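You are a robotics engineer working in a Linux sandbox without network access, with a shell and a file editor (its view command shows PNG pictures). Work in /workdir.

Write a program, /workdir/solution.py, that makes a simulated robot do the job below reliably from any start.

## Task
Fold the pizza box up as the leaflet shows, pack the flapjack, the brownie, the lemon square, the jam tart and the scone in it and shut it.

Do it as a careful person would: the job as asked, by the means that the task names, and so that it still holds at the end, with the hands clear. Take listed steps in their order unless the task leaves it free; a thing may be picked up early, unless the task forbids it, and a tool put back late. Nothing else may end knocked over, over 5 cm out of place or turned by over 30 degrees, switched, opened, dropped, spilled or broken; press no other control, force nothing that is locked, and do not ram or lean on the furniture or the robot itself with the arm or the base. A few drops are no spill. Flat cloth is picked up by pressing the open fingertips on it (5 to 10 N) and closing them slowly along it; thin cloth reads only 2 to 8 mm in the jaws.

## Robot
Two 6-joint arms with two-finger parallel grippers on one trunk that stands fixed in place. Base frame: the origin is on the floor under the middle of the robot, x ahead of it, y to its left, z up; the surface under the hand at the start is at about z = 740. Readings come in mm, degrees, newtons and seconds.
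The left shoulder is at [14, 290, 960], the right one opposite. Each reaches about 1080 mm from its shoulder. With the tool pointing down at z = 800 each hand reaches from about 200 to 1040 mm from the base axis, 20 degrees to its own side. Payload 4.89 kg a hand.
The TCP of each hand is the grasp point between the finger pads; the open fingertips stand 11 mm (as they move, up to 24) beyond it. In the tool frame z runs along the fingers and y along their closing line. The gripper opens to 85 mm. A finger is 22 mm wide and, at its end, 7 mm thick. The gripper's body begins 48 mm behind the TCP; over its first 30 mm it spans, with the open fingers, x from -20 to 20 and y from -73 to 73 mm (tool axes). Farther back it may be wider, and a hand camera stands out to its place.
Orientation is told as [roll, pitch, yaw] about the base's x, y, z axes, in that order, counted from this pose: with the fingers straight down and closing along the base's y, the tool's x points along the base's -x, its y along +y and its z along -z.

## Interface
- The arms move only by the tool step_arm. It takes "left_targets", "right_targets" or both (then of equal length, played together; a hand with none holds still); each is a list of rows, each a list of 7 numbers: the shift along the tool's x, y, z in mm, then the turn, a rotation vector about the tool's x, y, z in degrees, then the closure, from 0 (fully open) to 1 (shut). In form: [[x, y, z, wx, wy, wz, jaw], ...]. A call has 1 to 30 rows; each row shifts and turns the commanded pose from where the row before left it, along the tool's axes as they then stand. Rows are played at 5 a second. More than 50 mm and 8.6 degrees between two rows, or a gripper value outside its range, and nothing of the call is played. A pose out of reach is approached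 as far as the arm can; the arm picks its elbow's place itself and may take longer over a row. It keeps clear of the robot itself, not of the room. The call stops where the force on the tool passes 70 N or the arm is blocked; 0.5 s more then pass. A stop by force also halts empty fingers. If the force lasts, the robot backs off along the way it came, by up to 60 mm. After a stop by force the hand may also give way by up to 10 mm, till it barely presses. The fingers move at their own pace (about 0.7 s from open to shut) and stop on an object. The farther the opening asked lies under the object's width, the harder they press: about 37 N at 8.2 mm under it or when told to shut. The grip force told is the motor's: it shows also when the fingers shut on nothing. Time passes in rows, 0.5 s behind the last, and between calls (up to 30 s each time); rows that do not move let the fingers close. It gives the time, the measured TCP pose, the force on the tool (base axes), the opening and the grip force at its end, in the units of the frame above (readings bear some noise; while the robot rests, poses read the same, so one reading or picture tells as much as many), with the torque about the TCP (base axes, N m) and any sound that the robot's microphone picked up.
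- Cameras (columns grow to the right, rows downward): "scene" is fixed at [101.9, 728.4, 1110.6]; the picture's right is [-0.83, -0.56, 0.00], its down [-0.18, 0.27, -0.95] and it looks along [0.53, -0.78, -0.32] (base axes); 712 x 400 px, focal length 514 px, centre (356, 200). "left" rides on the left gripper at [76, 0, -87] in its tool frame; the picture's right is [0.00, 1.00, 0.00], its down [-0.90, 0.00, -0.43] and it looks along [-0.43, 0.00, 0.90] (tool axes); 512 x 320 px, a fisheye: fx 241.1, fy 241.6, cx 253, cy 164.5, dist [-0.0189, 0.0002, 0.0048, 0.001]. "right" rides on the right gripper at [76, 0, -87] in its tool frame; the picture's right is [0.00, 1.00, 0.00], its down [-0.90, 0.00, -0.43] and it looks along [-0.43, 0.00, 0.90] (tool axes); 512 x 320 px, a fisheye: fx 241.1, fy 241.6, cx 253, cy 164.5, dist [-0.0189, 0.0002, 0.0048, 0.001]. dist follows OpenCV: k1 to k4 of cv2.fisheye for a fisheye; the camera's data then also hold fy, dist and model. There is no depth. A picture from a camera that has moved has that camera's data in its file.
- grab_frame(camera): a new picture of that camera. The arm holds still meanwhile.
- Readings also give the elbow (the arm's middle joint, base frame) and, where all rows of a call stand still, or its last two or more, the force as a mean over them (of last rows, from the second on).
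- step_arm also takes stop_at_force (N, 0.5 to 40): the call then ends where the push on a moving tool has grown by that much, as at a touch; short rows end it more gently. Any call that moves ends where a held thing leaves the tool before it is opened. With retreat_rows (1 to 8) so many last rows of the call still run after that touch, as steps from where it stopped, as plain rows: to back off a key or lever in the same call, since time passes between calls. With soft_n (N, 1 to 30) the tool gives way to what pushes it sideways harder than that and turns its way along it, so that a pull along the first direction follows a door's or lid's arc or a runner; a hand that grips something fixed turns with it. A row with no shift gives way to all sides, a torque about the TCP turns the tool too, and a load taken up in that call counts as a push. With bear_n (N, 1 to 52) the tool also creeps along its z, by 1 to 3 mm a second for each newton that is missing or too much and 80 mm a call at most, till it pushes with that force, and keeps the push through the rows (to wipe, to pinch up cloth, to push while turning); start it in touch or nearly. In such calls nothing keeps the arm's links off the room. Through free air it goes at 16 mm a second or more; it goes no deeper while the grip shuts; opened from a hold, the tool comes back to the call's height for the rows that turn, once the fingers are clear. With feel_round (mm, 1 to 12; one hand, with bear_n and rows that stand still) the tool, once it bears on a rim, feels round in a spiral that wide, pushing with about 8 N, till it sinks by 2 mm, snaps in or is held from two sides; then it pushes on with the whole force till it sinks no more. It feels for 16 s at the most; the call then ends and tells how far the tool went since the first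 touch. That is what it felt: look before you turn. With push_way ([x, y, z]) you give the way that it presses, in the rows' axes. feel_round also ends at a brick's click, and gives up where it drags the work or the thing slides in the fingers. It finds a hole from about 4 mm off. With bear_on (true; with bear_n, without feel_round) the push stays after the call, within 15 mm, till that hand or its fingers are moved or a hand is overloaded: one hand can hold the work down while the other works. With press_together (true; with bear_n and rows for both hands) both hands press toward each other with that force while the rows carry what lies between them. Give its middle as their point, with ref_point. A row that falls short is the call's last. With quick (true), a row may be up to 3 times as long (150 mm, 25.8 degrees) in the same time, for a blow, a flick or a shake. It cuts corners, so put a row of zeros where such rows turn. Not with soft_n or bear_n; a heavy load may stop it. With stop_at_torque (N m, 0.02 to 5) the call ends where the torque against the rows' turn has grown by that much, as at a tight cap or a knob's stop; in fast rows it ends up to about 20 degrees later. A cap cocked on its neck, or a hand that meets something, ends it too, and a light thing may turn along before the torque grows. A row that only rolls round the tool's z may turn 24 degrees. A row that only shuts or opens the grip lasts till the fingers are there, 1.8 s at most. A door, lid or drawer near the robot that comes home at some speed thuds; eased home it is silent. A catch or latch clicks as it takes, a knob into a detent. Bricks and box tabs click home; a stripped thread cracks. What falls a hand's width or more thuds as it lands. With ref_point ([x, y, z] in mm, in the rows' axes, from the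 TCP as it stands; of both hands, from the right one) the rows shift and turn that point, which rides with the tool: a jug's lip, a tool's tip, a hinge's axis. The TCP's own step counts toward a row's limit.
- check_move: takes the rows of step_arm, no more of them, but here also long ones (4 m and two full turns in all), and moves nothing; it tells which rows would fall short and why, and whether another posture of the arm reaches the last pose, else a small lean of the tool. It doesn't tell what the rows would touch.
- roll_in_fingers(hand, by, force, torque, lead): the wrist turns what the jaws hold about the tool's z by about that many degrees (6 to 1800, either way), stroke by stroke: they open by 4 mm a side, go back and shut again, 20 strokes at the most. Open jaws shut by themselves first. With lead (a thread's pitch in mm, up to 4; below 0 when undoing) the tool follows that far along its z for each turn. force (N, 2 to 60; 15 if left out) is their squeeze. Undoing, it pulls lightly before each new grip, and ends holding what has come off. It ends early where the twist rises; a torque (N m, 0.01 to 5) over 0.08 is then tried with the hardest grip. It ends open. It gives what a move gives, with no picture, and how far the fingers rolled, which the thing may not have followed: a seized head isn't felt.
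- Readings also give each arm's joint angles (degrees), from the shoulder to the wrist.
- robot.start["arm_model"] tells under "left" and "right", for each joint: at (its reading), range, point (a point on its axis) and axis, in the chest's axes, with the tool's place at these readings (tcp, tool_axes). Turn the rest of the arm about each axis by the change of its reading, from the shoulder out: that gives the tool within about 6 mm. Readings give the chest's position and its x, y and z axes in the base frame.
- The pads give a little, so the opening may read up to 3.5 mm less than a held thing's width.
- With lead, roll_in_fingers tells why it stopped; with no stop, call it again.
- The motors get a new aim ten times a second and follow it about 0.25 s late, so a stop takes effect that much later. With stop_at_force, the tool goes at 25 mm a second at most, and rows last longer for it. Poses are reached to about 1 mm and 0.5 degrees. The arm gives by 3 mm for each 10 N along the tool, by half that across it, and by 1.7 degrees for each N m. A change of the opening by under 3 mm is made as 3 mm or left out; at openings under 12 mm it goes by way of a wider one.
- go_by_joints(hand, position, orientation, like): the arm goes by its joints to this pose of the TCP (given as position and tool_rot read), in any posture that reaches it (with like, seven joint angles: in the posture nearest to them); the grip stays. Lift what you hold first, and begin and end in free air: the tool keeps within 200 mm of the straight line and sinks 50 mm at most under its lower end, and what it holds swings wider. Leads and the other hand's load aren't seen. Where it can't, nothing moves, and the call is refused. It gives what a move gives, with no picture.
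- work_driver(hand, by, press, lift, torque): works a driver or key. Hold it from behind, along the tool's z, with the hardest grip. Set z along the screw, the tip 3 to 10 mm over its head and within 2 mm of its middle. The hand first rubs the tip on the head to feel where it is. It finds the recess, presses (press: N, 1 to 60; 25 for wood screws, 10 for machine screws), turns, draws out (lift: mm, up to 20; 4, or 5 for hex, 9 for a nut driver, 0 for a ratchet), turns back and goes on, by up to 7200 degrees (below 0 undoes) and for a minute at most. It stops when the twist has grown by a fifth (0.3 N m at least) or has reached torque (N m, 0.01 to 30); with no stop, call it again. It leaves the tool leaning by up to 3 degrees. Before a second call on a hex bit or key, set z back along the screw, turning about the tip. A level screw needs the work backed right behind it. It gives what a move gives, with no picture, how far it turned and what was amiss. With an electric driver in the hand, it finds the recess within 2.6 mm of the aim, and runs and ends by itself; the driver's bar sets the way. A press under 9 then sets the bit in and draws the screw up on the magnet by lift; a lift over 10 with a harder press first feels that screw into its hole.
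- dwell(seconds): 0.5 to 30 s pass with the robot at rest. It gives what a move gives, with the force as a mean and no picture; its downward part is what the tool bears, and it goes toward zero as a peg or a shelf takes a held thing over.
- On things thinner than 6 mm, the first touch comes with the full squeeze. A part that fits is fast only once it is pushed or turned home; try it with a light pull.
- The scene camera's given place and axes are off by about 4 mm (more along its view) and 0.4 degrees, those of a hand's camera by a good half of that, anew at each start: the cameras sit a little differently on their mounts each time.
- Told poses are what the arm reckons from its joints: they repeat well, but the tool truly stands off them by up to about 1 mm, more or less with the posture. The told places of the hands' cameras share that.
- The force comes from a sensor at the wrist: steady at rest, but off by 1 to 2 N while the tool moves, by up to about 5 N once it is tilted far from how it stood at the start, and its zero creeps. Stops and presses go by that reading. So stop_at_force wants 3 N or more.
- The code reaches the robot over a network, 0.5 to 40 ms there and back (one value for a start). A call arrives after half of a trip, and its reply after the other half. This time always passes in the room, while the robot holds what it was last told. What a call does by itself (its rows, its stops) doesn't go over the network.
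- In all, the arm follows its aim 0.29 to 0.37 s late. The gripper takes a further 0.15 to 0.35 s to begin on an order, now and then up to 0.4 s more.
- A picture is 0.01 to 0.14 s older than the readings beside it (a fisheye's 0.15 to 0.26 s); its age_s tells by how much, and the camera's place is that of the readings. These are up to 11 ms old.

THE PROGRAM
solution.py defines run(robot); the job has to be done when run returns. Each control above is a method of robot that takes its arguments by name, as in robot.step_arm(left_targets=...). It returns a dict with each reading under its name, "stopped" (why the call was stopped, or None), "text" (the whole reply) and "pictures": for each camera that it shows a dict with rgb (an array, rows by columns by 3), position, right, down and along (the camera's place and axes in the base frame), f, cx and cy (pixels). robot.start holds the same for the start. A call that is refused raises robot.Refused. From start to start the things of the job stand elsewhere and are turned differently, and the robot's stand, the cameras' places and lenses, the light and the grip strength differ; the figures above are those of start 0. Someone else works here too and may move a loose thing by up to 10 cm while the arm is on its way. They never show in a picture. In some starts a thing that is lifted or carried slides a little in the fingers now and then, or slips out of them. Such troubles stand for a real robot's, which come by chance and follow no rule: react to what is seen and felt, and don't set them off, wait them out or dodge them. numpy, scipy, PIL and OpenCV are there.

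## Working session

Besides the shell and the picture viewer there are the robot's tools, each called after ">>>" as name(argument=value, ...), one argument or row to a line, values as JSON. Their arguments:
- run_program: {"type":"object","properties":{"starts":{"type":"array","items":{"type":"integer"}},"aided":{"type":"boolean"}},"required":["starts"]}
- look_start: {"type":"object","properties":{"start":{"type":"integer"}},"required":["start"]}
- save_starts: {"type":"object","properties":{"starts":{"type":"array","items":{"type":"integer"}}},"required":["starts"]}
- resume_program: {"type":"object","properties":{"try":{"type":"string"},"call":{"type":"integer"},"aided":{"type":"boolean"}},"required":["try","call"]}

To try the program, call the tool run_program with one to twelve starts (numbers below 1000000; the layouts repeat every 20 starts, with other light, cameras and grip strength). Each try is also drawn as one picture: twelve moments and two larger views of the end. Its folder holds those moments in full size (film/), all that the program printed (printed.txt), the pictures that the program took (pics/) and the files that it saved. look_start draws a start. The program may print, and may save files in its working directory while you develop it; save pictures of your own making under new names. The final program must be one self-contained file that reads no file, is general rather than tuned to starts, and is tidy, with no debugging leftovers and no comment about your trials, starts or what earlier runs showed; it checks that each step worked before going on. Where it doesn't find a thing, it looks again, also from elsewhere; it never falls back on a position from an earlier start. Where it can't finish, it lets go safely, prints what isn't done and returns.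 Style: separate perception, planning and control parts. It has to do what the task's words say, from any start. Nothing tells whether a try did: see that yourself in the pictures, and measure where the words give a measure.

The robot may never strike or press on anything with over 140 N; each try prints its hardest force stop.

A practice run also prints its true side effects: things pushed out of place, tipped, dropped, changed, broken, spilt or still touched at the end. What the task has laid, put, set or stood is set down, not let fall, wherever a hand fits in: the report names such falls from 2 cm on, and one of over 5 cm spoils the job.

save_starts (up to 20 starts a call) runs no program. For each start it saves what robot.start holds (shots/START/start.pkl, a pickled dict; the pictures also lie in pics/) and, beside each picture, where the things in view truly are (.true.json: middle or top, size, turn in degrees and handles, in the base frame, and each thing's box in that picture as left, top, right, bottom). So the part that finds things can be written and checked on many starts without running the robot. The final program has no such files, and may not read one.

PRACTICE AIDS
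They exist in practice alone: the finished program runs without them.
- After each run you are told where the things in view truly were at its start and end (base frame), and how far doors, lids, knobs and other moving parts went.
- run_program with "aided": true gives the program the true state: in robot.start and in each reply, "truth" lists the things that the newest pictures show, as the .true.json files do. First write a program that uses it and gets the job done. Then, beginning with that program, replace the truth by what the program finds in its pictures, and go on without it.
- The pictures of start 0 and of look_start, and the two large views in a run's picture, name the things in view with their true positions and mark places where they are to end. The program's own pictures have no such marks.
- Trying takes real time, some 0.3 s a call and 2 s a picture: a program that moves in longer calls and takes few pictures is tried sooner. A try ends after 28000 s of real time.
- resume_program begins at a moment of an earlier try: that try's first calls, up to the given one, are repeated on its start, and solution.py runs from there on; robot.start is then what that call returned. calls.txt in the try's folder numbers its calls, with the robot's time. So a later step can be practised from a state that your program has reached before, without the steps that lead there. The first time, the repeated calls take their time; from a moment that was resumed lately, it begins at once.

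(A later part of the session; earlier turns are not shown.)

```bash
cd /workdir; sed -n 1,700p src/6_job.py
```

```text
class Job:
    """The steps of the job. Each tells whether it is seen or felt to have worked."""

    def __init__(self, robot):
        self.rig = Rig(robot)
        self.eyes = Eyes(self.rig)
        self.blank = None       # the box as it was first found
        self.cakes = {}         # where each cake that is still to be packed was last seen
        self.packed = set()
        self.carrying = None    # the transfer under way, while the fingers are shut on a cake

    @property
    def box(self):
        return self.eyes.box

    def go(self, hand, *path, **options):
        return self.rig.go(hand, *self.box.path(path), **options)

    def travel(self, goals, height=95.0):
        self.rig.travel({hand: self.box.pose(goal) for hand, goal in goals.items()}, height)

    def run(self):
        steps = [
            ("find the blank", self.find_blank),
            *[(f"fold the {fold.crease} up", partial(self.fold_panel, fold)) for fold in SIDES],
            *[(f"turn the {ear.crease} in", partial(self.turn_ear, ear)) for ear in FRONT_EARS],
            ("crease the inner wall", partial(self.fold_panel, INNER_WALL)),
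            ("lift the front wall", self.lift_front_wall),
            ("roll the front wall over and latch it", self.latch_front_wall),
            *[(f"turn the {ear.crease} in", partial(self.turn_ear, ear)) for ear in BACK_EARS],
            *[(f"crease the {fold.crease}", partial(self.fold_panel, fold)) for fold in WINGS],
            ("make room for a finger before the flap", self.free_flap),
            ("crease the flap", partial(self.fold_panel, FLAP)),
            ("raise the back wall", self.raise_back_wall),
            ("bend the lid over", self.bend_lid),
            ("push the box to where both hands can work on it", self.push_box),
            *[(f"pack the {cake.name}", partial(self.pack, cake)) for cake in CAKES],
            ("see that all cakes lie in the box", self.check_packing),
            ("tuck the wings in", self.tuck_wings),
            ("press the lid shut", self.shut_lid),
        ]
        for index, (name, step) in enumerate(steps):
            if not self.achieve(name, step):
                self.let_go()
                print("Not done:", "; ".join(name for name, _ in steps[index:]))
                return
        print("The box is folded, packed and shut.")

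    def achieve(self, name, step):
        for _ in range(4):
            try:
                if step():
                    return True
                print(f"Could not {name} at this go.")
            except Trouble as trouble:
                print(f"Could not {name} at this go: {trouble}.")
                self.let_go()
        return False

    def let_go(self):
        """Sets down what is held, frees the fingers and lifts both hands clear."""
        try:
            self.set_down()
            for hand in HANDS:
                self.rig.resync(hand)
                aim = self.rig.aim[hand]
                if aim.gap < 30 and self.rig.pose(hand).gap > 1.5:
                    self.rig.go(hand, *[aim.opened(40)] * 3)
                self.rig.rise(hand, max(20.0, TABLE + 130 - aim.tip[2]))
        except Trouble as trouble:
            print(f"Could not let go cleanly: {trouble}.")

    # ---- finding the blank -----------------------------------------------------------

    def find_blank(self):
        rig, eyes = self.rig, self.eyes
        if not eyes.discover(eyes.views()):
            rig.travel({hand: at_tip([480, y, TABLE + 330], facing(0, 15), OPEN)
                        for hand, y in zip(HANDS, (250, -150))}, 300)
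            if not eyes.discover(eyes.views()):
                return False
        rounds = []
        for poses in CALIBRATION_POSES:
            rig.move({hand: [self.box.pose(pose)] for hand, pose in poses.items()})
            rounds.append(eyes.views())
        found = eyes.calibrate(rounds)
        self.blank = self.box
        return found

    # ---- folding ---------------------------------------------------------------------

    def take_positions(self, hand, pose, pin, pin_axes=None, newtons=40):
        """Brings a hand over its work and pins the card with the other, after a fresh look."""
        holder = other(hand)
        spot = at_tip([*pin, CARD], AWAY[holder] if pin_axes is None else pin_axes)
        if np.linalg.norm(self.box.pose(spot).tip - self.rig.pose(holder).tip) > 6:
            for _ in range(3):
                before = self.box
                self.travel({hand: pose.shifted(y=100 if hand == "left" else -100)}, 80)
                self.travel({holder: spot.shifted(z=45)}, 80)
                if np.linalg.norm(self.eyes.look().origin - before.origin) < 12:
                    break
            self.rig.hold_down(holder, self.box.pose(spot), newtons)
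        self.travel({hand: pose}, 80)
        self.eyes.look()

    def fold_panel(self, fold):
        crease = fold.crease
        self.take_positions(fold.hand, fold.finger(fold.width + 6, 80), fold.pin)
        for hold in (fold.hold, 2 * fold.hold):
            if self.box[crease] >= fold.rest - 2.5 - 6 * (fold is INNER_WALL):
                break
            angle = self.box[crease]
            if angle < 36:          # From above, lower angles look too much like flat to be relied on.
                self.pry(fold)
                angle = PRIED
                self.eyes.assume({crease: angle}, 6.0)
                self.eyes.look()
            self.swing(fold, angle, hold)
            if fold in SIDES:       # On the way over, its ears meet the floor and bend outward.
                self.eyes.assume({name: -11 for name in CREASES if PANELS[name].parent == crease}, 4.0)
            self.eyes.look({crease: fold.rest})
        return self.box[crease] >= fold.least

    def pry(self, fold):
        """Lifts a flat panel by friction: a fingertip presses on its edge and arcs upward."""
        hand, edge, push, stiffness = fold.hand, fold.width, 19.0, 2.2
        peak = 60 if fold is INNER_WALL else 40
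        if fold is INNER_WALL:      # Its crease lies just beyond another that yields with it.
            edge -= 1.5
        self.go(hand, fold.finger(edge + 6, 80), fold.finger(edge + 4, 20), *[fold.finger(edge + 4, 5)] * 3)
        unloaded, radius = self.rig.force(hand), edge - push / stiffness
        way = [(edge + 4, 1), (edge + 3, -2), (edge, -2), (edge - 3, -2), (radius, -2), (radius, -2),
               (radius, 1), (radius, 4), (radius, 4), (radius, 4)]
        self.go(hand, *[fold.finger(out, up) for out, up in way])
        felt = (self.rig.force(hand) - unloaded) @ self.box.axes @ fold.out
        radius -= np.clip((push - felt) / stiffness, -3, 4)
        top = edge * sind(peak)
        self.go(hand, *fold.arc(radius, 5, 20), *fold.arc(radius, 20, peak),
                fold.finger(edge * cosd(peak) + 4, top), fold.finger(edge + 3, top - 6), fold.finger(edge + 5, 8))

    def swing(self, fold, angle, hold):
        """Takes a lifted panel well past its place, so that it springs back to it."""
        there, back = inner_wall_swing(angle) if fold is INNER_WALL else fold.swing(angle, fold.peak)
        beside = fold.finger(fold.width * cosd(angle) + 6, max(1, fold.width * sind(angle) - 10))
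        if angle > 30:
            self.go(fold.hand, beside.shifted(z=45))
        self.go(fold.hand, beside, there[0], *there, *[there[-1]] * 2)
        if hold:
            self.rig.wait(hold)
        self.go(fold.hand, *back, back[-1].shifted(z=55))

    def turn_ear(self, ear):
        for there, back in ear.sweeps():
            if all(in_reach(self.rig.bases[ear.hand], pose) for pose in self.box.path(there)):
                break
        above = there[0].shifted(z=60)
        if ear.end == "front":
            self.take_positions(ear.hand, above, (0, -15))
        else:
            self.take_positions(ear.hand, above, *FLOOR_PIN)
        self.go(ear.hand, there[0].shifted(z=25), there[0])
        self.go(ear.hand, *there[1:], *[there[-1]] * 5, step=10)
        if ear.end == "back":       # Short of square, it would overhang the back wall and lock it.
            self.rig.wait(7)
        self.go(ear.hand, *back, back[-1].shifted(z=70))
        side = f"{ear.side} side"
        return self.eyes.look({ear.crease: 90, side: self.box[side]})[ear.crease] > (84 if ear.end == "back" else 70)

    def lift_front_wall(self):
        """Lifts the front wall by its inner wall, far enough for a finger to get under it."""
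        curl = self.box["inner wall"]
        self.take_positions("left", on_inner_wall(0, curl, 30, 40), INNER_WALL.pin)
        self.go("left", on_inner_wall(0, curl, 30), *[on_inner_wall(0, curl, 0)] * 3)
        if self.rig.pose("left").gap < 1.5:
            self.go("left", *[on_inner_wall(0, curl, 30)] * 3, on_inner_wall(0, curl, 30, 40))
            self.eyes.look({"inner wall": curl})
            return False
        self.go("left", *[on_inner_wall(wall, curl - wall / 5, 0) for wall in range(8, 57, 8)],
                on_inner_wall(40, curl - 4, 0), on_inner_wall(26, curl - 2, 0),
                *[on_inner_wall(26, curl - 2, 40)] * 3, on_inner_wall(26, curl - 2, 40, 45))
        return self.eyes.look({"front wall": 24, "inner wall": curl})["front wall"] > 15

    def latch_front_wall(self):
        """Raises the front wall, rolls the inner wall over the ears and clicks its tabs home."""
        rig = self.rig
        self.take_positions("left", FRONT_WALL_RAISE[0], INNER_WALL.pin)
        self.go("left", *FRONT_WALL_RAISE)
        self.go("left", *FRONT_WALL_ROLL, step=4, spin=5)
        self.go("left", *[astride_front_wall(z, 5) for z in (24, 24, 24, 20, 20, 16, 16, 13, 13)])
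        wall_y = self.box.local(rig.pose("left").tip)[1]
        rig.rise("right", 70)
        self.go("right", over_tab(-20, 110), over_tab(wall_y - 3, 75))
        latched = any(self.press_tabs(wall_y + shift) for shift in (-2, -5, 0))
        self.go("right", over_tab(-20, 110))
        if not latched:
            pin = at_tip([*INNER_WALL.pin, CARD], AWAY["right"])
            self.travel({"right": pin.shifted(z=45)})
            rig.hold_down("right", self.box.pose(pin), 40)
            self.go("left", *FRONT_WALL_ROLL[::-1], *FRONT_WALL_RAISE[-3::-1])
            self.eyes.assume({"front wall": 52, "wall top": 33, "inner wall": 86}, 8.0)
            return False
        self.go("left", *[astride_front_wall(13, 45)] * 3, astride_front_wall(95, 45))
        self.eyes.assume({"front wall": 90, "wall top": 85, "inner wall": 95, "far side": 89, "near side": 89,
                          "far front ear": 90, "near front ear": 90}, 0.7)
        return True

    def press_tabs(self, y):
        """Presses on the rolled wall, harder and harder. Tells whether its tabs clicked."""
        rig = self.rig
        self.go("right", over_tab(y, 66), over_tab(y, 58), step=5)
        rig.heard = ""
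        for z in range(50, 10, -3):
            self.go("right", over_tab(y, z), over_tab(y, z), step=3)
            slid_off = rig.pose("right").tip[2] < TABLE + 38
            if rig.heard.count("click") >= 2 or slid_off or np.linalg.norm(rig.force("right")) > 56:
                break
        self.go("right", over_tab(y, 70))
        return "click" in rig.heard

    def free_flap(self):
        """Feels for the table beyond the flap's edge. Where the tray lies there, the box moves off."""
        above, over, down = (FLAP.finger(FLAP.width + 11, up) for up in (80, 30, 0.5))
        for _ in range(2):
            self.take_positions(FLAP.hand, above, FLAP.pin)
            self.go(FLAP.hand, over)
            touched = self.go(FLAP.hand, down, step=2.5, stop_at_force=5)
            self.go(FLAP.hand, above)
            if not touched:
                return True
            self.slide_box(28)
        return False

    def slide_box(self, shift):
        """Slides the box along its y axis by its front wall."""
        side, way = -np.sign(shift), abs(shift)
        self.travel({"left": at_front(side, 19, 70)})
        self.eyes.look()
        self.go("left", at_front(side, 11, 18))
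        self.go("left", at_front(side, -way, 18), step=10)
        self.go("left", at_front(side, 17 - way, 18), at_front(side, 37 - way, 130))
        self.eyes.box = self.box.but(dict(zip("xy", self.box.point([0, shift, 0]))))
        self.eyes.look()

    def raise_back_wall(self):
        """Lifts the lid by its flap, gets a finger behind it and stands it up with the back wall.

        The floor is pinned: if the box tipped, the lid's crease would yield instead of the wall's.
        """
        if self.box["y"] > self.blank["y"] + 20:
            self.travel({"right": CLEAR_OF_FLAP})
            self.slide_box(self.blank["y"] - self.box["y"])
        self.take_positions("right", CLEAR_OF_FLAP, *FLOOR_PIN)
        if self.lid_angle() < 11:
            for lift in lid_lifts(self.box["flap"]):
                if self.rig.reaches("right", self.box.path(lift[::3])):
                    break
            self.go("right", *lift)
            self.eyes.look({"back wall": 14, "lid": 3})
            if self.lid_angle() < 9:
                return False
        self.push_lid(20, 4)
        self.eyes.look({"back wall": 43, "lid": 5})
        return self.lid_angle() > 35

    def bend_lid(self):
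        """Bends the lid well over the back wall, with the other hand out of its way on the front wall."""
        self.travel({"left": ON_FRONT_WALL.shifted(z=47)})
        self.eyes.look()
        self.rig.hold_down("left", self.box.pose(ON_FRONT_WALL), 30)
        self.push_lid(57, 8)
        self.rig.rise("left", 40)
        self.travel({"left": at_tip([20, 200, 200], facing(0, 15), OPEN), "right": LOOKOUTS[0][1]}, 150)
        box = self.eyes.look({"back wall": 45, "lid": 28, "far wing": 39, "near wing": 39})
        return box["back wall"] > 33 and box["lid"] > 20

    def lid_angle(self):
        return self.box["back wall"] + self.box["lid"]

    def push_lid(self, bend, seconds):
        there, back = lid_push(self.lid_angle(), bend)
        self.go("right", *there, there[-1])
        self.rig.wait(seconds)
        self.go("right", *back)

    def push_box(self):
        if box_shift(self.box, self.blank):
            self.slide_box(box_shift(self.box, self.blank))
        return not box_shift(self.box, self.blank)

    # ---- packing ---------------------------------------------------------------------

    def survey(self, wanted):
        """Looks from one place after another, noting the cakes that show. Tells whether this one did."""
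        glimpses = {cake: [] for cake in CAKES if cake not in self.packed}
        for hand, lookout in LOOKOUTS:
            lookout = self.blank.pose(lookout)
            if not in_reach(self.rig.bases[hand], lookout.shifted(x=15)):
                continue
            self.park(other(hand))
            self.rig.travel({hand: lookout}, CARRY)
            view = self.eyes.views(hand)[0].above_fingers()
            for cake, earlier in glimpses.items():
                seen = can_show(view, cake) and find_cake(view, cake, lookout.tip, 240)
                if seen:
                    if any(np.linalg.norm(seen.place - old.place) < 7 for old in earlier):
                        self.cakes[cake] = seen
                    earlier.append(seen)
            if wanted in self.cakes:
                return True
        return False

    def park(self, hand):
        pose = within_reach(self.rig.bases[hand], self.blank.pose(PARKED[hand]))
        if np.linalg.norm(self.rig.aim[hand].tip - pose.tip) > 20:
            self.rig.travel({hand: pose}, CARRY)

    def choose_transfer(self, cake):
        neighbours = [(each, seen) for each, seen in self.cakes.items() if each is not cake]
        for transfer in plan_transfers(self.box, self.rig.bases, cake, self.cakes[cake], neighbours)[:12]:
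            self.park(other(transfer.hand))
            if self.rig.reaches(transfer.hand, [transfer.pick(CARRY / 2, OPEN), transfer.pick(0, OPEN),
                                                *transfer.carry(self.box, OPEN), transfer.put(0, OPEN)]):
                return transfer
        del self.cakes[cake]
        raise Trouble(f"the {cake.name} is out of reach")

    def hover_over(self, cake):
        """Brings a hand close over a cake, looking again as it comes. Gives the plan for taking it."""
        doubted = False
        for _ in range(5):
            if cake not in self.cakes and not self.survey(cake):
                raise Trouble(f"the {cake.name} is not to be seen")
            transfer = self.choose_transfer(cake)
            hand, above, before = transfer.hand, transfer.pick(55, transfer.wide), self.cakes[cake]
            crosses_lid = (self.box.local(self.rig.aim[hand].tip)[1] > -280) != (self.box.local(above.tip)[1] > -90)
            self.rig.travel({hand: above}, CARRY if crosses_lid else 95.0)
            view, = self.eyes.views(hand)
            if not can_show(view, cake):
                return transfer
            seen = find_cake(view, cake, before.place, 20) or find_again(view, cake, before)
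            if seen is None:
                self.cakes.clear()
                continue
            self.cakes[cake] = seen
            twist = wrap(seen.yaw - before.yaw, cake.symmetry)
            if abs(twist) < 12:
                transfer = replace(transfer, source=seen.place, source_yaw=transfer.source_yaw + twist)
                self.rig.go(hand, transfer.pick(24, transfer.wide))
                if doubted or find_again(*self.eyes.views(hand), cake, seen):
                    return transfer
                doubted = True
        raise Trouble(f"the {cake.name} is not where it seemed to be")

    def holds_cake(self):
        transfer = self.carrying
        if self.rig.grip(transfer.hand) > 0.6:
            return True
        view, = self.eyes.views(transfer.hand)
        tip = self.rig.pose(transfer.hand).tip
        return find_cake(view, transfer.cake, tip, 14, tip[2] - GRIP_DEPTH - 2) is not None

    def set_down(self):
        """Ends a transfer that went wrong: a cake still in the fingers goes back where it was."""
        transfer = self.carrying
        if transfer is None:
            return
        hand = transfer.hand
        if self.holds_cake():
            gap = self.rig.aim[hand].gap
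            self.rig.travel({hand: transfer.pick(25, gap)}, CARRY)
            self.rig.go(hand, transfer.pick(0, gap), step=8)
        self.carrying = None
        self.cakes.pop(transfer.cake, None)
        self.rig.go(hand, *[self.rig.aim[hand].opened(transfer.wide)] * 3)

    def pack(self, cake):
        rig = self.rig
        transfer = self.hover_over(cake)
        hand, loose = transfer.hand, transfer.span + 6
        rig.go(hand, transfer.pick(24, transfer.wide))
        if rig.go(hand, transfer.pick(0, transfer.wide), step=2, stop_at_force=3.5):
            del self.cakes[cake]
            raise Trouble(f"the fingers met something beside the {cake.name}")
        self.carrying = transfer
        for tight in (transfer.grip, transfer.grip - 1):
            rig.go(hand, *[transfer.pick(0, transfer.span + 4)] * 2)
            rig.go(hand, transfer.pick(0, tight))
            if rig.grip(hand) > 0.9 or rig.pose(hand).gap < transfer.grip - 0.3:
                break
        rig.go(hand, transfer.pick(14, tight), step=4, still_holds=self.holds_cake)
        if not self.holds_cake():
            raise Trouble(f"the {cake.name} did not come along")
        rig.go(hand, transfer.pick(35, tight), *transfer.carry(self.box, tight), still_holds=self.holds_cake)
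        before = self.box
        transfer = transfer.following(before, self.eyes.look())
        if not self.holds_cake():
            raise Trouble(f"the {cake.name} was lost on the way")
        rig.go(hand, *[transfer.put(lift, tight) for lift in (80, 45, 24, 14, 8, 3, 0, -1.5, -1.5)])
        self.carrying = None
        del self.cakes[cake]
        rig.go(hand, *[transfer.put(-1.5, loose)] * 3, transfer.put(20, loose), transfer.put(70, loose))
        view, = self.eyes.views(hand)
        seen = find_cake(view, cake, transfer.target, 25)
        if seen and not is_packed(self.box, seen):
            self.cakes[cake] = seen
            return False
        self.packed.add(cake)
        return True

    def check_packing(self):
        """Looks into the box. A cake that doesn't show there is looked for all round it."""
        for hand in HANDS:
            self.park(hand)
        self.eyes.look()
        self.travel({"left": at_tip([10, 20, 130], facing(0, 15), OPEN)})
        view, = self.eyes.views("left")
        sightings = {cake: find_cake(view, cake, self.box.origin, 70) for cake in CAKES if can_show(view, cake)}
        strays = []
        for cake, seen in sightings.items():
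            if not (seen and is_packed(self.box, seen)):
                self.packed.discard(cake)
                if self.survey(cake) and not is_packed(self.box, self.cakes[cake]):
                    strays.append(cake)
                    self.pack(cake)
        return not strays

    # ---- shutting --------------------------------------------------------------------

    def follow_lid(self, states, **options):
        """Moves both hands through states of the lid, given as arguments of `at_wings`."""
        poses = [at_wings(*state) for state in states]
        self.rig.move({hand: [self.box.pose(pose[hand]) for pose in poses] for hand in HANDS}, **options)

    def tuck_wings(self):
        if sum(self.look_at_lid()) < 135:
            self.lower_lid()
        self.travel(CLEAR_OF_BOX)
        self.eyes.assume({"far wing": 87, "near wing": 87}, 3.0)
        self.eyes.look({"back wall": 90, "lid": 72})
        return self.lid_angle() > 145

    def look_at_lid(self):
        """Measures the lid's creases afresh. Gives the angles of the back wall and of the lid."""
        box = self.eyes.look({name: self.box[name] for name in ("back wall", "lid", "far wing", "near wing")})
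        return box["back wall"], box["lid"]

    def lower_lid(self):
        """Squeezes both wings in and brings the lid down by them, till they hold in the box."""
        rig = self.rig
        beside = at_wings(self.box["back wall"], self.box["lid"], 135, 8)
        self.travel({"right": beside["right"].shifted(y=-60, z=85).opened(0)}, 240)
        self.travel({hand: pose.shifted(z=60) for hand, pose in beside.items()}, 210)
        wall, lid = self.look_at_lid()
        self.follow_lid([(wall, lid, 130, 8)])
        self.follow_lid([(wall, lid, x, np.interp(x, [82, 108], [22, 8])) for x in (102, 90, 77, 77)], step=7)
        first, second = lid_descent(wall, lid)
        self.follow_lid([(*state, 77) for state in first], step=9)
        self.eyes.assume({"far wing": 99, "near wing": 99}, 4.0)
        self.eyes.look({"back wall": first[-1][0] - 3, "lid": first[-1][1] - 3})
        self.follow_lid([(*state, 77) for state in second], step=9)
        self.follow_lid([(*second[-1], x) for x in (77, 84, 100, 104)])
        rig.move({hand: [rig.aim[hand].shifted(z=70)] for hand in HANDS})

    def shut_lid(self):
        rig, upright = self.rig, facing(0)
        now = self.lid_angle() - 90.5
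        self.travel({"left": on_top(now, upright).shifted(z=12)})
        if self.go("left", on_top(now, upright), on_top(91, upright), step=2.5, stop_at_force=11):
            if self.box.local(rig.pose("left").tip)[2] > 58:
                self.guide_flap()
                return False
        self.travel(CLEAR_OF_BOX)
        rig.wait(3)
        box = self.eyes.look({"back wall": 90, "lid": 90, "far wing": 88, "near wing": 88})
        return self.lid_angle() > 175 and min(box["far wing"], box["near wing"]) > 60

    def guide_flap(self):
        """The flap has landed on the front wall: one hand nudges it in as the other presses."""
        self.travel({"left": at_flap(115, 90), "right": on_top(72, AWAY["right"]).shifted(z=20)})
        self.go("right", on_top(75, AWAY["right"]), step=6)
        self.go("left", at_flap(92, 68), at_flap(80, 65), at_flap(78, 65), step=6)
        self.go("right", on_top(81, AWAY["right"]), step=3, stop_at_force=11)
        self.go("left", at_flap(100, 75))
        self.travel(CLEAR_OF_BOX)
        self.eyes.look({"back wall": 90, "lid": 81})


def run(robot):
    Job(robot).run()
```

```bash
cd /workdir; cat src/0_head.py src/4_plan.py
```

```text
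"""Folds the pizza box, packs the five cakes in it and shuts it.

Parts: geometry (frames and the card's model), perception (pictures to the state of
the box and the cakes), planning (tool paths) and control (moves, checks, retries).
Lengths are in mm, angles in degrees and forces in N.
"""
import re
from dataclasses import dataclass, field, replace
from functools import partial
from itertools import product

import cv2
import numpy as np
from scipy.spatial.transform import Rotation

# ======================================================================================
# Geometry
# ======================================================================================

X, Y, Z = np.eye(3)
TABLE = 740.0                       # height of the table top
CARD = 2.75                         # thickness of the card
OPEN = 85.3                         # widest opening of a gripper
DOWN = np.diag([-1.0, 1.0, -1.0])   # tool axes with the fingers straight down
HANDS = ("left", "right")


class Trouble(Exception):
    """A step cannot go on as planned."""


def sind(angle):
    return np.sin(np.radians(angle))


def cosd(angle):
    return np.cos(np.radians(angle))


def wrap(angle, period=360.0):
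    """The equivalent of an angle that lies nearest to zero."""
    return (angle + period / 2) % period - period / 2


def turn(x=0.0, y=0.0, z=0.0):
    """Matrix of a rotation vector."""
    return cv2.Rodrigues(np.radians([x, y, z]))[0]


def facing(yaw, lean_x=0.0, lean_y=0.0):
    """Tool axes pointing down, turned by yaw, with the wrist leaning toward +x and +y."""
    return turn(-lean_y, lean_x) @ turn(z=yaw) @ DOWN


def attitude(axes):
    """The yaw and the two leans from which `facing` makes these axes."""
    up = -axes[:, 2]
    lean_x, lean_y = up[:2] * np.degrees(np.arccos(min(1.0, up[2]))) / (np.hypot(*up[:2]) + 1e-9)
    level = turn(-lean_y, lean_x).T @ axes @ DOWN
    return np.array([np.degrees(np.arctan2(level[1, 0], level[0, 0])), lean_x, lean_y])


def tip_length(gap):
    """How far the fingertips stand beyond the TCP at this opening."""
    return np.sqrt(57.15 ** 2 - (gap / 2 - 6.7) ** 2) - 32.85


@dataclass(frozen=True, eq=False)
class Pose:
    """Place, axes and opening of a gripper."""
    place: np.ndarray
    axes: np.ndarray
    gap: float

    def shifted(self, x=0.0, y=0.0, z=0.0):
        return replace(self, place=self.place + [x, y, z])

    def opened(self, gap):
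        return replace(self, gap=gap)

    @property
    def tip(self):
        return self.place + tip_length(self.gap) * self.axes[:, 2]


def at_tip(point, axes, gap=0.0, toward=None):
    """Pose with the middle of the fingertips, or the tip on the side `toward`, at a point."""
    side = 0.0 if toward is None else np.sign(axes[:, 1] @ toward) * gap / 2
    return Pose(np.asarray(point, float) - axes @ [0, side, tip_length(gap)], axes, gap)


@dataclass(frozen=True, eq=False)
class Panel:
    """A face of the flat blank. It folds up about the line `hinge` along `out`."""
    parent: str
    out: np.ndarray
    hinge: float
    outline: list


def symmetric(*half):
    return [*half, *[(-x, y) for x, y in reversed(half)]]


def lay_out_blank():
    """The panels in the box's frame: origin under the base's middle, +y to the front wall."""
    panels = {
        "base": Panel("", Y, 0.0, symmetric((86.5, -91.5), (86.5, 91.5))),
        "front wall": Panel("base", Y, 91.5, symmetric((88.5, 91.5), (88.5, 139))),
        "wall top": Panel("front wall", Y, 139, symmetric((84, 139), (84, 146))),
        "inner wall": Panel("wall top", Y, 146, symmetric(
            (84.5, 146), (81, 193.2), (65, 193.2), (63, 196.2), (32, 196.2), (30, 193.2))),
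        "back wall": Panel("base", -Y, 91.5, symmetric((87.5, -91.5), (87.5, -140))),
        "lid": Panel("back wall", -Y, 140, symmetric((82.5, -140), (82.5, -313))),
        "flap": Panel("lid", -Y, 313, symmetric((78.5, -313), (66.2, -354))),
    }
    for side, sign in (("far", 1), ("near", -1)):
        for name, parent, out, hinge, outline in (
            ("side", "base", sign * X, 86.5, [(86.5, -89), (135, -89), (135, 88), (86.5, 88)]),
            ("front ear", f"{side} side", Y, 88,
             [(90.5, 88), (133.5, 88), (133.5, 128), (123, 148.3), (90.5, 148.3)]),
            ("back ear", f"{side} side", -Y, 89,
             [(90, -89), (133.8, -89), (133.8, -123.5), (123, -144), (90, -144)]),
            ("wing", "lid", sign * X, 82,
             [(82, -147), (100, -153.5), (114, -170), (123.5, -192), (123.5, -292), (82, -307)]),
        ):
            panels[f"{side} {name}"] = Panel(parent, out, hinge, [(sign * x, y) for x, y in outline])
    return panels


PANELS = lay_out_blank()
CREASES = [name for name in PANELS if name != "base"]
PLACEMENT = ["x", "y", "yaw"]


class Box(dict):
    """State of the box: x, y and yaw of its base, and the angle of each crease."""

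    def but(self, changes):
        return Box({**self, **changes})

    @property
    def origin(self):
        return np.array([self["x"], self["y"], TABLE])

    @property
    def axes(self):
        return turn(z=self["yaw"])

    def point(self, local):
        return self.origin + np.asarray(local, float) @ self.axes.T

    def local(self, point):
        return (np.asarray(point, float) - self.origin) @ self.axes

    def pose(self, local):
        return Pose(self.point(local.place), self.axes @ local.axes, local.gap)

    def path(self, poses):
        return [self.pose(pose) for pose in poses]

    def frames(self):
        """For each panel, the rotation and shift that take the flat blank to where it is."""
        frames = {"base": (self.axes, self.origin)}
        for name in CREASES:
            panel = PANELS[name]
            axes, shift = frames[panel.parent]
            pivot = panel.out * panel.hinge + Z * CARD / 2
            folded = axes @ turn(panel.out[1] * self[name], -panel.out[0] * self[name])
            frames[name] = folded, shift + (axes - folded) @ pivot
        return frames


# ======================================================================================
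# Planning: tool poses, in the box's frame unless said otherwise
# ======================================================================================

AWAY = {"left": facing(0, 0, 35), "right": facing(0, 0, -40)}   # leaning clear of the other hand
PARKED = {"left": at_tip([20, 290, 230], facing(0, 15), OPEN),
          "right": at_tip([30, -640, 230], facing(0, 15), OPEN)}
CLEAR_OF_BOX = {"left": at_tip([30, 150, 170], facing(0, 15)), "right": at_tip([30, -230, 170], facing(0, 15))}
CALIBRATION_POSES = [
    {"left": at_tip([10, 70, 240], facing(0, 15), OPEN), "right": at_tip([10, -250, 240], facing(0, 15), OPEN)},
    {"left": at_tip([20, 40, 150], facing(-80), OPEN), "right": at_tip([20, -230, 150], facing(80), OPEN)},
    {"left": at_tip([20, 130, 200], facing(70, 0, -10), OPEN), "right": at_tip([20, -300, 200], facing(-70, 0, 10), OPEN)},
]


def other(hand):
    return HANDS[hand == "left"]


def within_reach(base, pose):
    """A pose in the room, moved toward or away from an arm's base as far as its reach asks."""
    x, y, z = pose.place - 242 * pose.axes[:, 2] - base
    farthest = np.hypot(np.sqrt(max(0.0, 817 ** 2 - z ** 2)) + 100, 133) - 14
    change = np.clip(np.hypot(x, y), 292, farthest) / np.hypot(x, y) - 1
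    return pose.shifted(x * change, y * change)


def in_reach(base, pose):
    return np.allclose(within_reach(base, pose).place, pose.place)


# ---- panels that lie flat ------------------------------------------------------------

@dataclass(frozen=True)
class Fold:
    """How one open finger folds a panel up from flat while the other hand pins the card."""
    crease: str
    width: float        # from the crease to the panel's edge
    hand: str
    yaw: float
    start: float        # where along the crease the finger takes the edge ...
    end: float          # ... and where it goes from there, clear of the pinning hand
    pin: tuple
    peak: float         # the card springs back, so the finger goes this far ...
    hold: float         # ... and stays for so many seconds
    rest: float         # the angle that this should leave
    least: float        # the angle that will do

    @property
    def out(self):
        return PANELS[self.crease].out

    def finger(self, out, up, along=None):
        """Pose with the outer fingertip so far out from the crease and up from the table."""
        along = self.start if along is None else along
        point = (PANELS[self.crease].hinge + out) * self.out + up * Z + along * np.abs(np.cross(self.out, Z))
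        return at_tip(point, facing(self.yaw, *(4 * self.out[:2])), OPEN, self.out)

    def arc(self, radius, first, last):
        """Up round the crease, pressing on the panel's edge."""
        return [self.finger(radius * cosd(a), radius * sind(a)) for a in np.arange(first, last + 1, 5)]

    def swing(self, first, peak):
        """Under the lifted panel's edge and over with it. Gives the way there and the way back."""
        radius, there, back = 0.72 * self.width, [], []
        for angle in np.linspace(first, peak, int((peak - first) / 8) + 2):
            if angle < 90:
                out = self.width * cosd(angle) - np.interp(angle, [12, 45, 70], [6, 4, 0])
                up = np.clip(self.width * sind(angle) - 9, 1, radius)
            else:
                out, up = radius * cosd(angle), max(3, radius * sind(angle) + CARD / 2 * (1 - cosd(angle)))
            along = np.interp(angle, [55, 100], [self.start, self.end])
            there.append(self.finger(out + CARD / 2 * sind(angle), up, along))
            if angle > min(self.rest - 14, peak - 1):
                back.insert(0, there[-1])
        return there, back[1::2] + back[-1:]


PRIED = 12.0    # about where a panel stays once it has been pried off the table
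SIDES = [Fold("far side", 48.5, "left", -90, 0, 45, (-30, -15), 157, 14, 84, 79),
         Fold("near side", 48.5, "right", 90, 0, -45, (25, 15), 157, 14, 84, 79)]
INNER_WALL = Fold("inner wall", 47.5, "left", 0, 0, 0, (0, -15), 165, 1, 83, 70)
# The wings are creased only half way: pressing outward on the sides, they keep the lid shut.
WINGS = [Fold("near wing", 41.5, "right", 90, -215, -262, (38, -200), 95, 0, 45, 36),
         Fold("far wing", 41.5, "right", 90, -215, -262, (-38, -200), 95, 0, 45, 36)]
FLAP = Fold("flap", 41.5, "right", 0, 10, -48, (10, -200), 180, 6, 102, 99)


# ---- ears ----------------------------------------------------------------------------

@dataclass(frozen=True)
class Ear:
    """How the closed fingers sweep an ear of a standing side round into the box.

    They lean back and push low. A push at the top would tip the side and jam the ear.
    """
    side: str
    end: str
    hand: str

    @property
    def crease(self):
        return f"{self.side} {self.end} ear"

    def fingers(self, way, lean, swivel):
        """Poses from how far the tips are in from the side and out from the ear's crease."""
        panel, across = PANELS[self.crease], PANELS[f"{self.side} side"].out
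        axes = turn(z=swivel * across[0] * panel.out[1]) @ facing(0, 0, lean * panel.out[1])
        return [at_tip((87.5 - inward) * across + (panel.hinge + outward) * panel.out + 14 * Z, axes)
                for inward, outward in way]

    def sweeps(self):
        """Ways there and back, the best first. Near its base an arm has to lean more."""
        there = [(-32, 40), (-10, 42), (10, 40), (26, 31), (38, 14), (41, -4), (36, -18), (28, -25), (22.5, -26)]
        back = [(38, -14), (43, 2), (44, 16)]
        for leans in ((30, 0), (40, 0), (42, 10), (45, 20), (45, 28)):
            yield self.fingers(there, *leans), self.fingers(back, *leans)


FLOOR_PIN = (0, 15), facing(0, 0, 19), 25   # place, axes and force of the left hand within the walls
FRONT_EARS = [Ear("far", "front", "left"), Ear("near", "front", "left")]
BACK_EARS = [Ear("far", "back", "right"), Ear("near", "back", "right")]


# ---- the front wall ------------------------------------------------------------------

ROLL_X = -22.0      # where along the front wall the left hand works, leaving room for the right


def inner_wall_swing(first):
    """Over with the inner wall. The creases before it yield too, so the arc starts low."""
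    way = [(50, 4), (40, 5), (34, 14), (27, 22), (18, 28), (8, 32)]
    way += [(33 * cosd(a), 33 * sind(a) + 4) for a in range(90, 171, 10)] + [(-33, 7)]
    there = [INNER_WALL.finger(out, up) for out, up in way]
    return there[0 if first < 30 else 3:], there[-3:5:-2] + [INNER_WALL.finger(16, 32)]


def on_inner_wall(wall, curl, gap, back=0.0):
    """Fingers astride the inner wall's edge, with it and the front wall at these angles."""
    y = 91.5 + 54.5 * cosd(wall) + (27 + back) * cosd(wall + curl)
    z = CARD / 2 + 54.5 * sind(wall) + (27 + back) * sind(wall + curl)
    return at_tip([0, y, z], facing(0, 0, 90 - wall - curl), gap)


def behind_front_wall(way):
    """Poses from the outer fingertip's y and z, the hand's lean and its opening."""
    return [at_tip([ROLL_X, y, z], facing(0, 0, lean), gap, Y) for y, z, lean, gap in way]


FRONT_WALL_RAISE = behind_front_wall([
    (165, 95, 10, OPEN), (165, 40, 30, OPEN), (150, 8, 30, OPEN), (130, 9, 30, OPEN), (122, 18, 30, OPEN),
    (114, 27, 33, OPEN), (104, 34, 36, OPEN), (94, 38, 40, OPEN), (94, 38, 40, 46), (94, 38, 40, 46)])
FRONT_WALL_ROLL = behind_front_wall([
    (94, 38, 30, 46), (94, 38, 20, 42), (94, 38, 10, 38), (95, 38, 0, 34), (101, 35, 0, 34),
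    (102, 31, 0, 34), (102, 28, 0, 28), (100, 24, 0, 22), (97, 24, 0, 16), (94, 24, 0, 10)])


def astride_front_wall(z, gap):
    return at_tip([ROLL_X, 86, z], facing(0), gap)


def over_tab(y, z):
    """The long way of the closed fingertips lies across the wall, so they cannot slip off it."""
    return at_tip([52, y, z], facing(-90, 12, -40))


# ---- the lid -------------------------------------------------------------------------

def backward(angle):
    """Direction of a panel of the lid's chain that has come up by this angle."""
    return np.array([0.0, -cosd(angle), sind(angle)])


BACK_HINGE = np.array([0.0, -91.5, CARD / 2])
CLEAR_OF_FLAP = at_tip([0, -350, 90], facing(0), 40)
ON_FRONT_WALL = at_tip([0, 81, 53], facing(0, 0, 40))


def on_lid(wall, lid, along, inward):
    """The point so far along the lid from its crease and so far off it toward the inside."""
    return BACK_HINGE + 48.5 * backward(wall) + along * backward(wall + lid) + inward * backward(wall + lid + 90)


def on_flap(angle, flap, tilt, gap, back=0.0):
    """Fingers astride the flap, with the lid lifted by this angle. The tilt spares the arm's reach."""
    turned = 1.1 * angle + flap
    point = BACK_HINGE + (221.5 - min(angle, 20) / 13) * backward(angle) + (12 + back) * backward(turned)
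    lean = turned - 90 + np.interp(angle, [0, 15, 30], [0, -1, -5])
    return at_tip(point, facing(0, 0, lean) @ turn(y=-tilt), gap)


def lid_lifts(flap):
    """Ways to lift the flat lid by its flap so that it stays ajar, the best first."""
    for peak, tilt in ((55, 0), (55, 15), (55, 30), (50, 15), (50, 30), (45, 15)):
        at = partial(on_flap, flap=flap, tilt=tilt)
        yield [at(0, gap=40, back=70), at(0, gap=40, back=30), at(0, gap=40), *[at(0, gap=0)] * 3,
               *[at(angle, gap=0) for angle in (*range(5, peak, 5), *[peak] * 18, *np.linspace(peak - 6, 15, 6))],
               *[at(15, gap=40)] * 3, at(15, gap=40, back=60)]


def lid_push(ajar, bend):
    """Behind the lid, up with it and the back wall, then over with the lid alone. There and back."""
    first = np.clip(ajar - 10, 1.3, 30)
    under = BACK_HINGE + [0, -250, 203 * sind(first)]
    up = [BACK_HINGE + 203 * backward(angle) for angle in (first, *range(14, 95, 8)) if angle >= first]
    over = [on_lid(90, lid, 152, -8) for lid in (15, 25, 35, 43, 50) if lid < bend] + [on_lid(90, bend, 152, -8)]
    there = [[0, under[1], 150], under, *up, *over]
    back = [*over[-3::-2], *up[-1:-8:-2], [0, -300, 190]]
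    return ([at_tip(point, AWAY["right"]) for point in way] for way in (there, back))


def box_shift(box, blank):
    """The slide that takes the box from the left arm's base, so that both hands fit beside it.

    It stays within the room that the blank's lid has left.
    """
    shift = max(200.0, blank["y"] - 100) - box["y"]
    return shift if box["y"] > 265 and shift < -25 else 0.0


def at_front(side, clear, z):
    """Open fingers side by side, so far clear of the front wall's outside (+1) or inside (-1)."""
    return at_tip([0, 88 + side * (16 + clear), z], facing(-90, 0, 8 * side), OPEN)


def at_wings(wall, lid, half_width, inward=22.0):
    """Poses of both hands, closed, one outside each wing."""
    poses = {}
    for hand, sign, leans in (("left", 1, [10, 35, 35, 0]), ("right", -1, [5, 18, 10, -20])):
        axes = facing(0, sign * np.interp(half_width, [78, 95], [15, 7]),
                      np.interp(wall + lid, [73, 98, 120, 165], leans))
        poses[hand] = at_tip(on_lid(wall, lid, 122, inward) + sign * (half_width * X - 11 * axes[:, 0]), axes)
    return poses


def lid_descent(wall, lid):
    """Angles of back wall and lid on the way down. The lid leads, or the box would slide."""
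    way = [(wall + 2, lid + 10), (max(50, wall + 3), max(48, lid + 11))]
    way += [(max(w, wall + 3), max(l, lid + 11)) for w, l in ((60, 50), (73, 52), (83, 55), (90, 60))]
    return way[:4], way[4:] + [(92, 69), (92, 77)]


def on_top(lid, axes):
    return at_tip(on_lid(90.5, lid, 135, -CARD / 2), axes)


def at_flap(y, z):
    return at_tip([0, y, z], facing(0, 0, 55))


# ---- the cakes -----------------------------------------------------------------------

# Each cake's place in the box, and the yaw of the hand that leaves its fingers room there.
SLOTS = {
    "flapjack": ((0, -3), 90),
    "brownie": ((47, 29), 0),
    "lemon square": ((-47, 29), 0),
    "jam tart": ((47, -35), 0),
    "scone": ((-47, -35), 0),
}
# Places to look for cakes from, in pairs: what two views agree on lies at a cake's height.
LOOKOUTS = [(hand, at_tip([x, y, z] - aside * axes[:, 1], axes, OPEN)) for hand, x, y, z, axes in (
    ("right", 70, -510, 230, facing(0, 15)),
    ("right", 210, -520, 230, facing(0, 15)),
    ("right", -50, -510, 230, facing(0, 15)),
    ("left", 70, -330, 290, facing(-90, 0, 25)),
    ("right", 300, -540, 230, facing(0, 15)),
    ("right", 60, -270, 280, facing(0, 15)),
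    ("left", 60, 90, 280, facing(0, 15))) for aside in (0, 90)]
GRIP_DEPTH = 3.5    # the fingertips stay this far above a held cake's foot
CARRY = 265.0       # height of the fingertips over the raised lid


def is_packed(box, seen):
    x, y, _ = box.local(seen.place)
    return abs(x) < 55 and -56 < y < 53


@dataclass(frozen=True, eq=False)
class Transfer:
    """How a cake is taken to its slot. Poses are in the room's frame."""
    cake: Cake
    hand: str
    source: np.ndarray
    source_yaw: float
    target: np.ndarray
    target_yaw: float
    tilt: float         # about the closing line, so the cake stays level
    span: float         # the cake's size between the fingers
    play: float = 6.5   # how far each finger stays off it on the way down

    @property
    def grip(self):
        """The opening that holds the cake and leaves no dent."""
        return self.span - 0.07 * self.cake.width

    @property
    def wide(self):
        return self.span + 2 * self.play

    def pose(self, place, yaw, lift, gap):
        axes = turn(z=yaw) @ facing(0, self.tilt)
        tip = [*place[:2], CAKE_FOOT + GRIP_DEPTH + 11 * abs(sind(self.tilt)) + lift]
        return at_tip(tip, axes, self.span).opened(gap)

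    def pick(self, lift, gap):
        return self.pose(self.source, self.source_yaw, lift, gap)

    def put(self, lift, gap):
        return self.pose(self.target, self.target_yaw, lift, gap)

    def following(self, before, now):
        """The same transfer into a box that has moved."""
        return replace(self, target=now.point(before.local(self.target)),
                       target_yaw=self.target_yaw + now["yaw"] - before["yaw"])

    def carry(self, box, gap):
        """From above the cake to above its slot, over the lid if that is in the way."""
        (x0, y0, _), (x1, _, _) = box.local(self.source), box.local(self.target)
        if y0 > -90:
            return [self.pick(80, gap), self.put(80, gap)]
        middle = box.point([np.clip((x0 + x1) / 2, -10, 30), -240, 0])
        halfway = (self.source_yaw + self.target_yaw) / 2
        return [self.pick(150 if y0 < -330 else CARRY, gap), self.pose(middle, halfway, CARRY, gap),
                self.pose(box.point([x1 / 2, -80, 0]), self.target_yaw, CARRY, gap), self.put(80, gap)]


def finger_room(transfer, neighbours):
    """The least gap between the opened fingers and the other cakes."""
    axes = turn(z=transfer.source_yaw)
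    room = np.inf
    for cake, seen in neighbours:
        rim = (seen.place + cake.rim()[0] @ turn(z=seen.yaw).T - transfer.source) @ axes
        beyond = np.abs(rim[:, :2]) - [12 + 16 * abs(sind(transfer.tilt)), transfer.wide / 2 + 13]
        room = min(room, beyond.max(1).min())
    return room


def grips(cake, seen):
    """The hand's yaws for taking a cake, and for each whether it is held by its longer size."""
    for angle in range(0, 360, 15 if cake.round else 90):
        yaw = wrap(seen.yaw + 90 + angle)
        if abs(yaw) <= 125:
            yield yaw, angle % cake.symmetry != 0


def plan_transfers(box, bases, cake, seen, neighbours):
    """The ways to take a cake to its slot that are within reach, the best first."""
    slot, slot_yaw = SLOTS[cake.name]
    target = box.point([*slot, 0])
    ranked = []
    for hand, tilt, (source_yaw, lengthwise), half_turn in product(
            HANDS, (0, 10, -10, 18, -18, 25), grips(cake, seen), (0, 180)):
        yaw = (slot_yaw + 90 * lengthwise + half_turn + 90) % 360 - 90
        yaw *= 1 if hand == "right" else -1
        transfer = Transfer(cake, hand, seen.place, source_yaw, target, box["yaw"] + yaw, tilt,
                            cake.length if lengthwise else cake.width)
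        leans_to_lid = tilt * sind(yaw) < -11
        leans_to_wall = tilt * cosd(yaw) * np.sign(slot[0]) > 11
        poses = [transfer.pick(0, OPEN), *transfer.carry(box, OPEN), transfer.put(0, OPEN)]
        if not (leans_to_lid or leans_to_wall) and all(in_reach(bases[hand], pose) for pose in poses):
            cramped = max(0.0, 4 - finger_room(transfer, neighbours))
            cost = (200 * (hand == "left") + 25 * cramped + 60 * lengthwise + 4 * abs(tilt)
                    + 0.3 * abs(source_yaw) + 0.3 * abs(transfer.target_yaw - source_yaw))
            ranked.append((cost, replace(transfer, play=transfer.play - np.clip(cramped - 1.5, 0, 2.5))))
    return [transfer for _, transfer in sorted(ranked, key=lambda entry: entry[0])]
```

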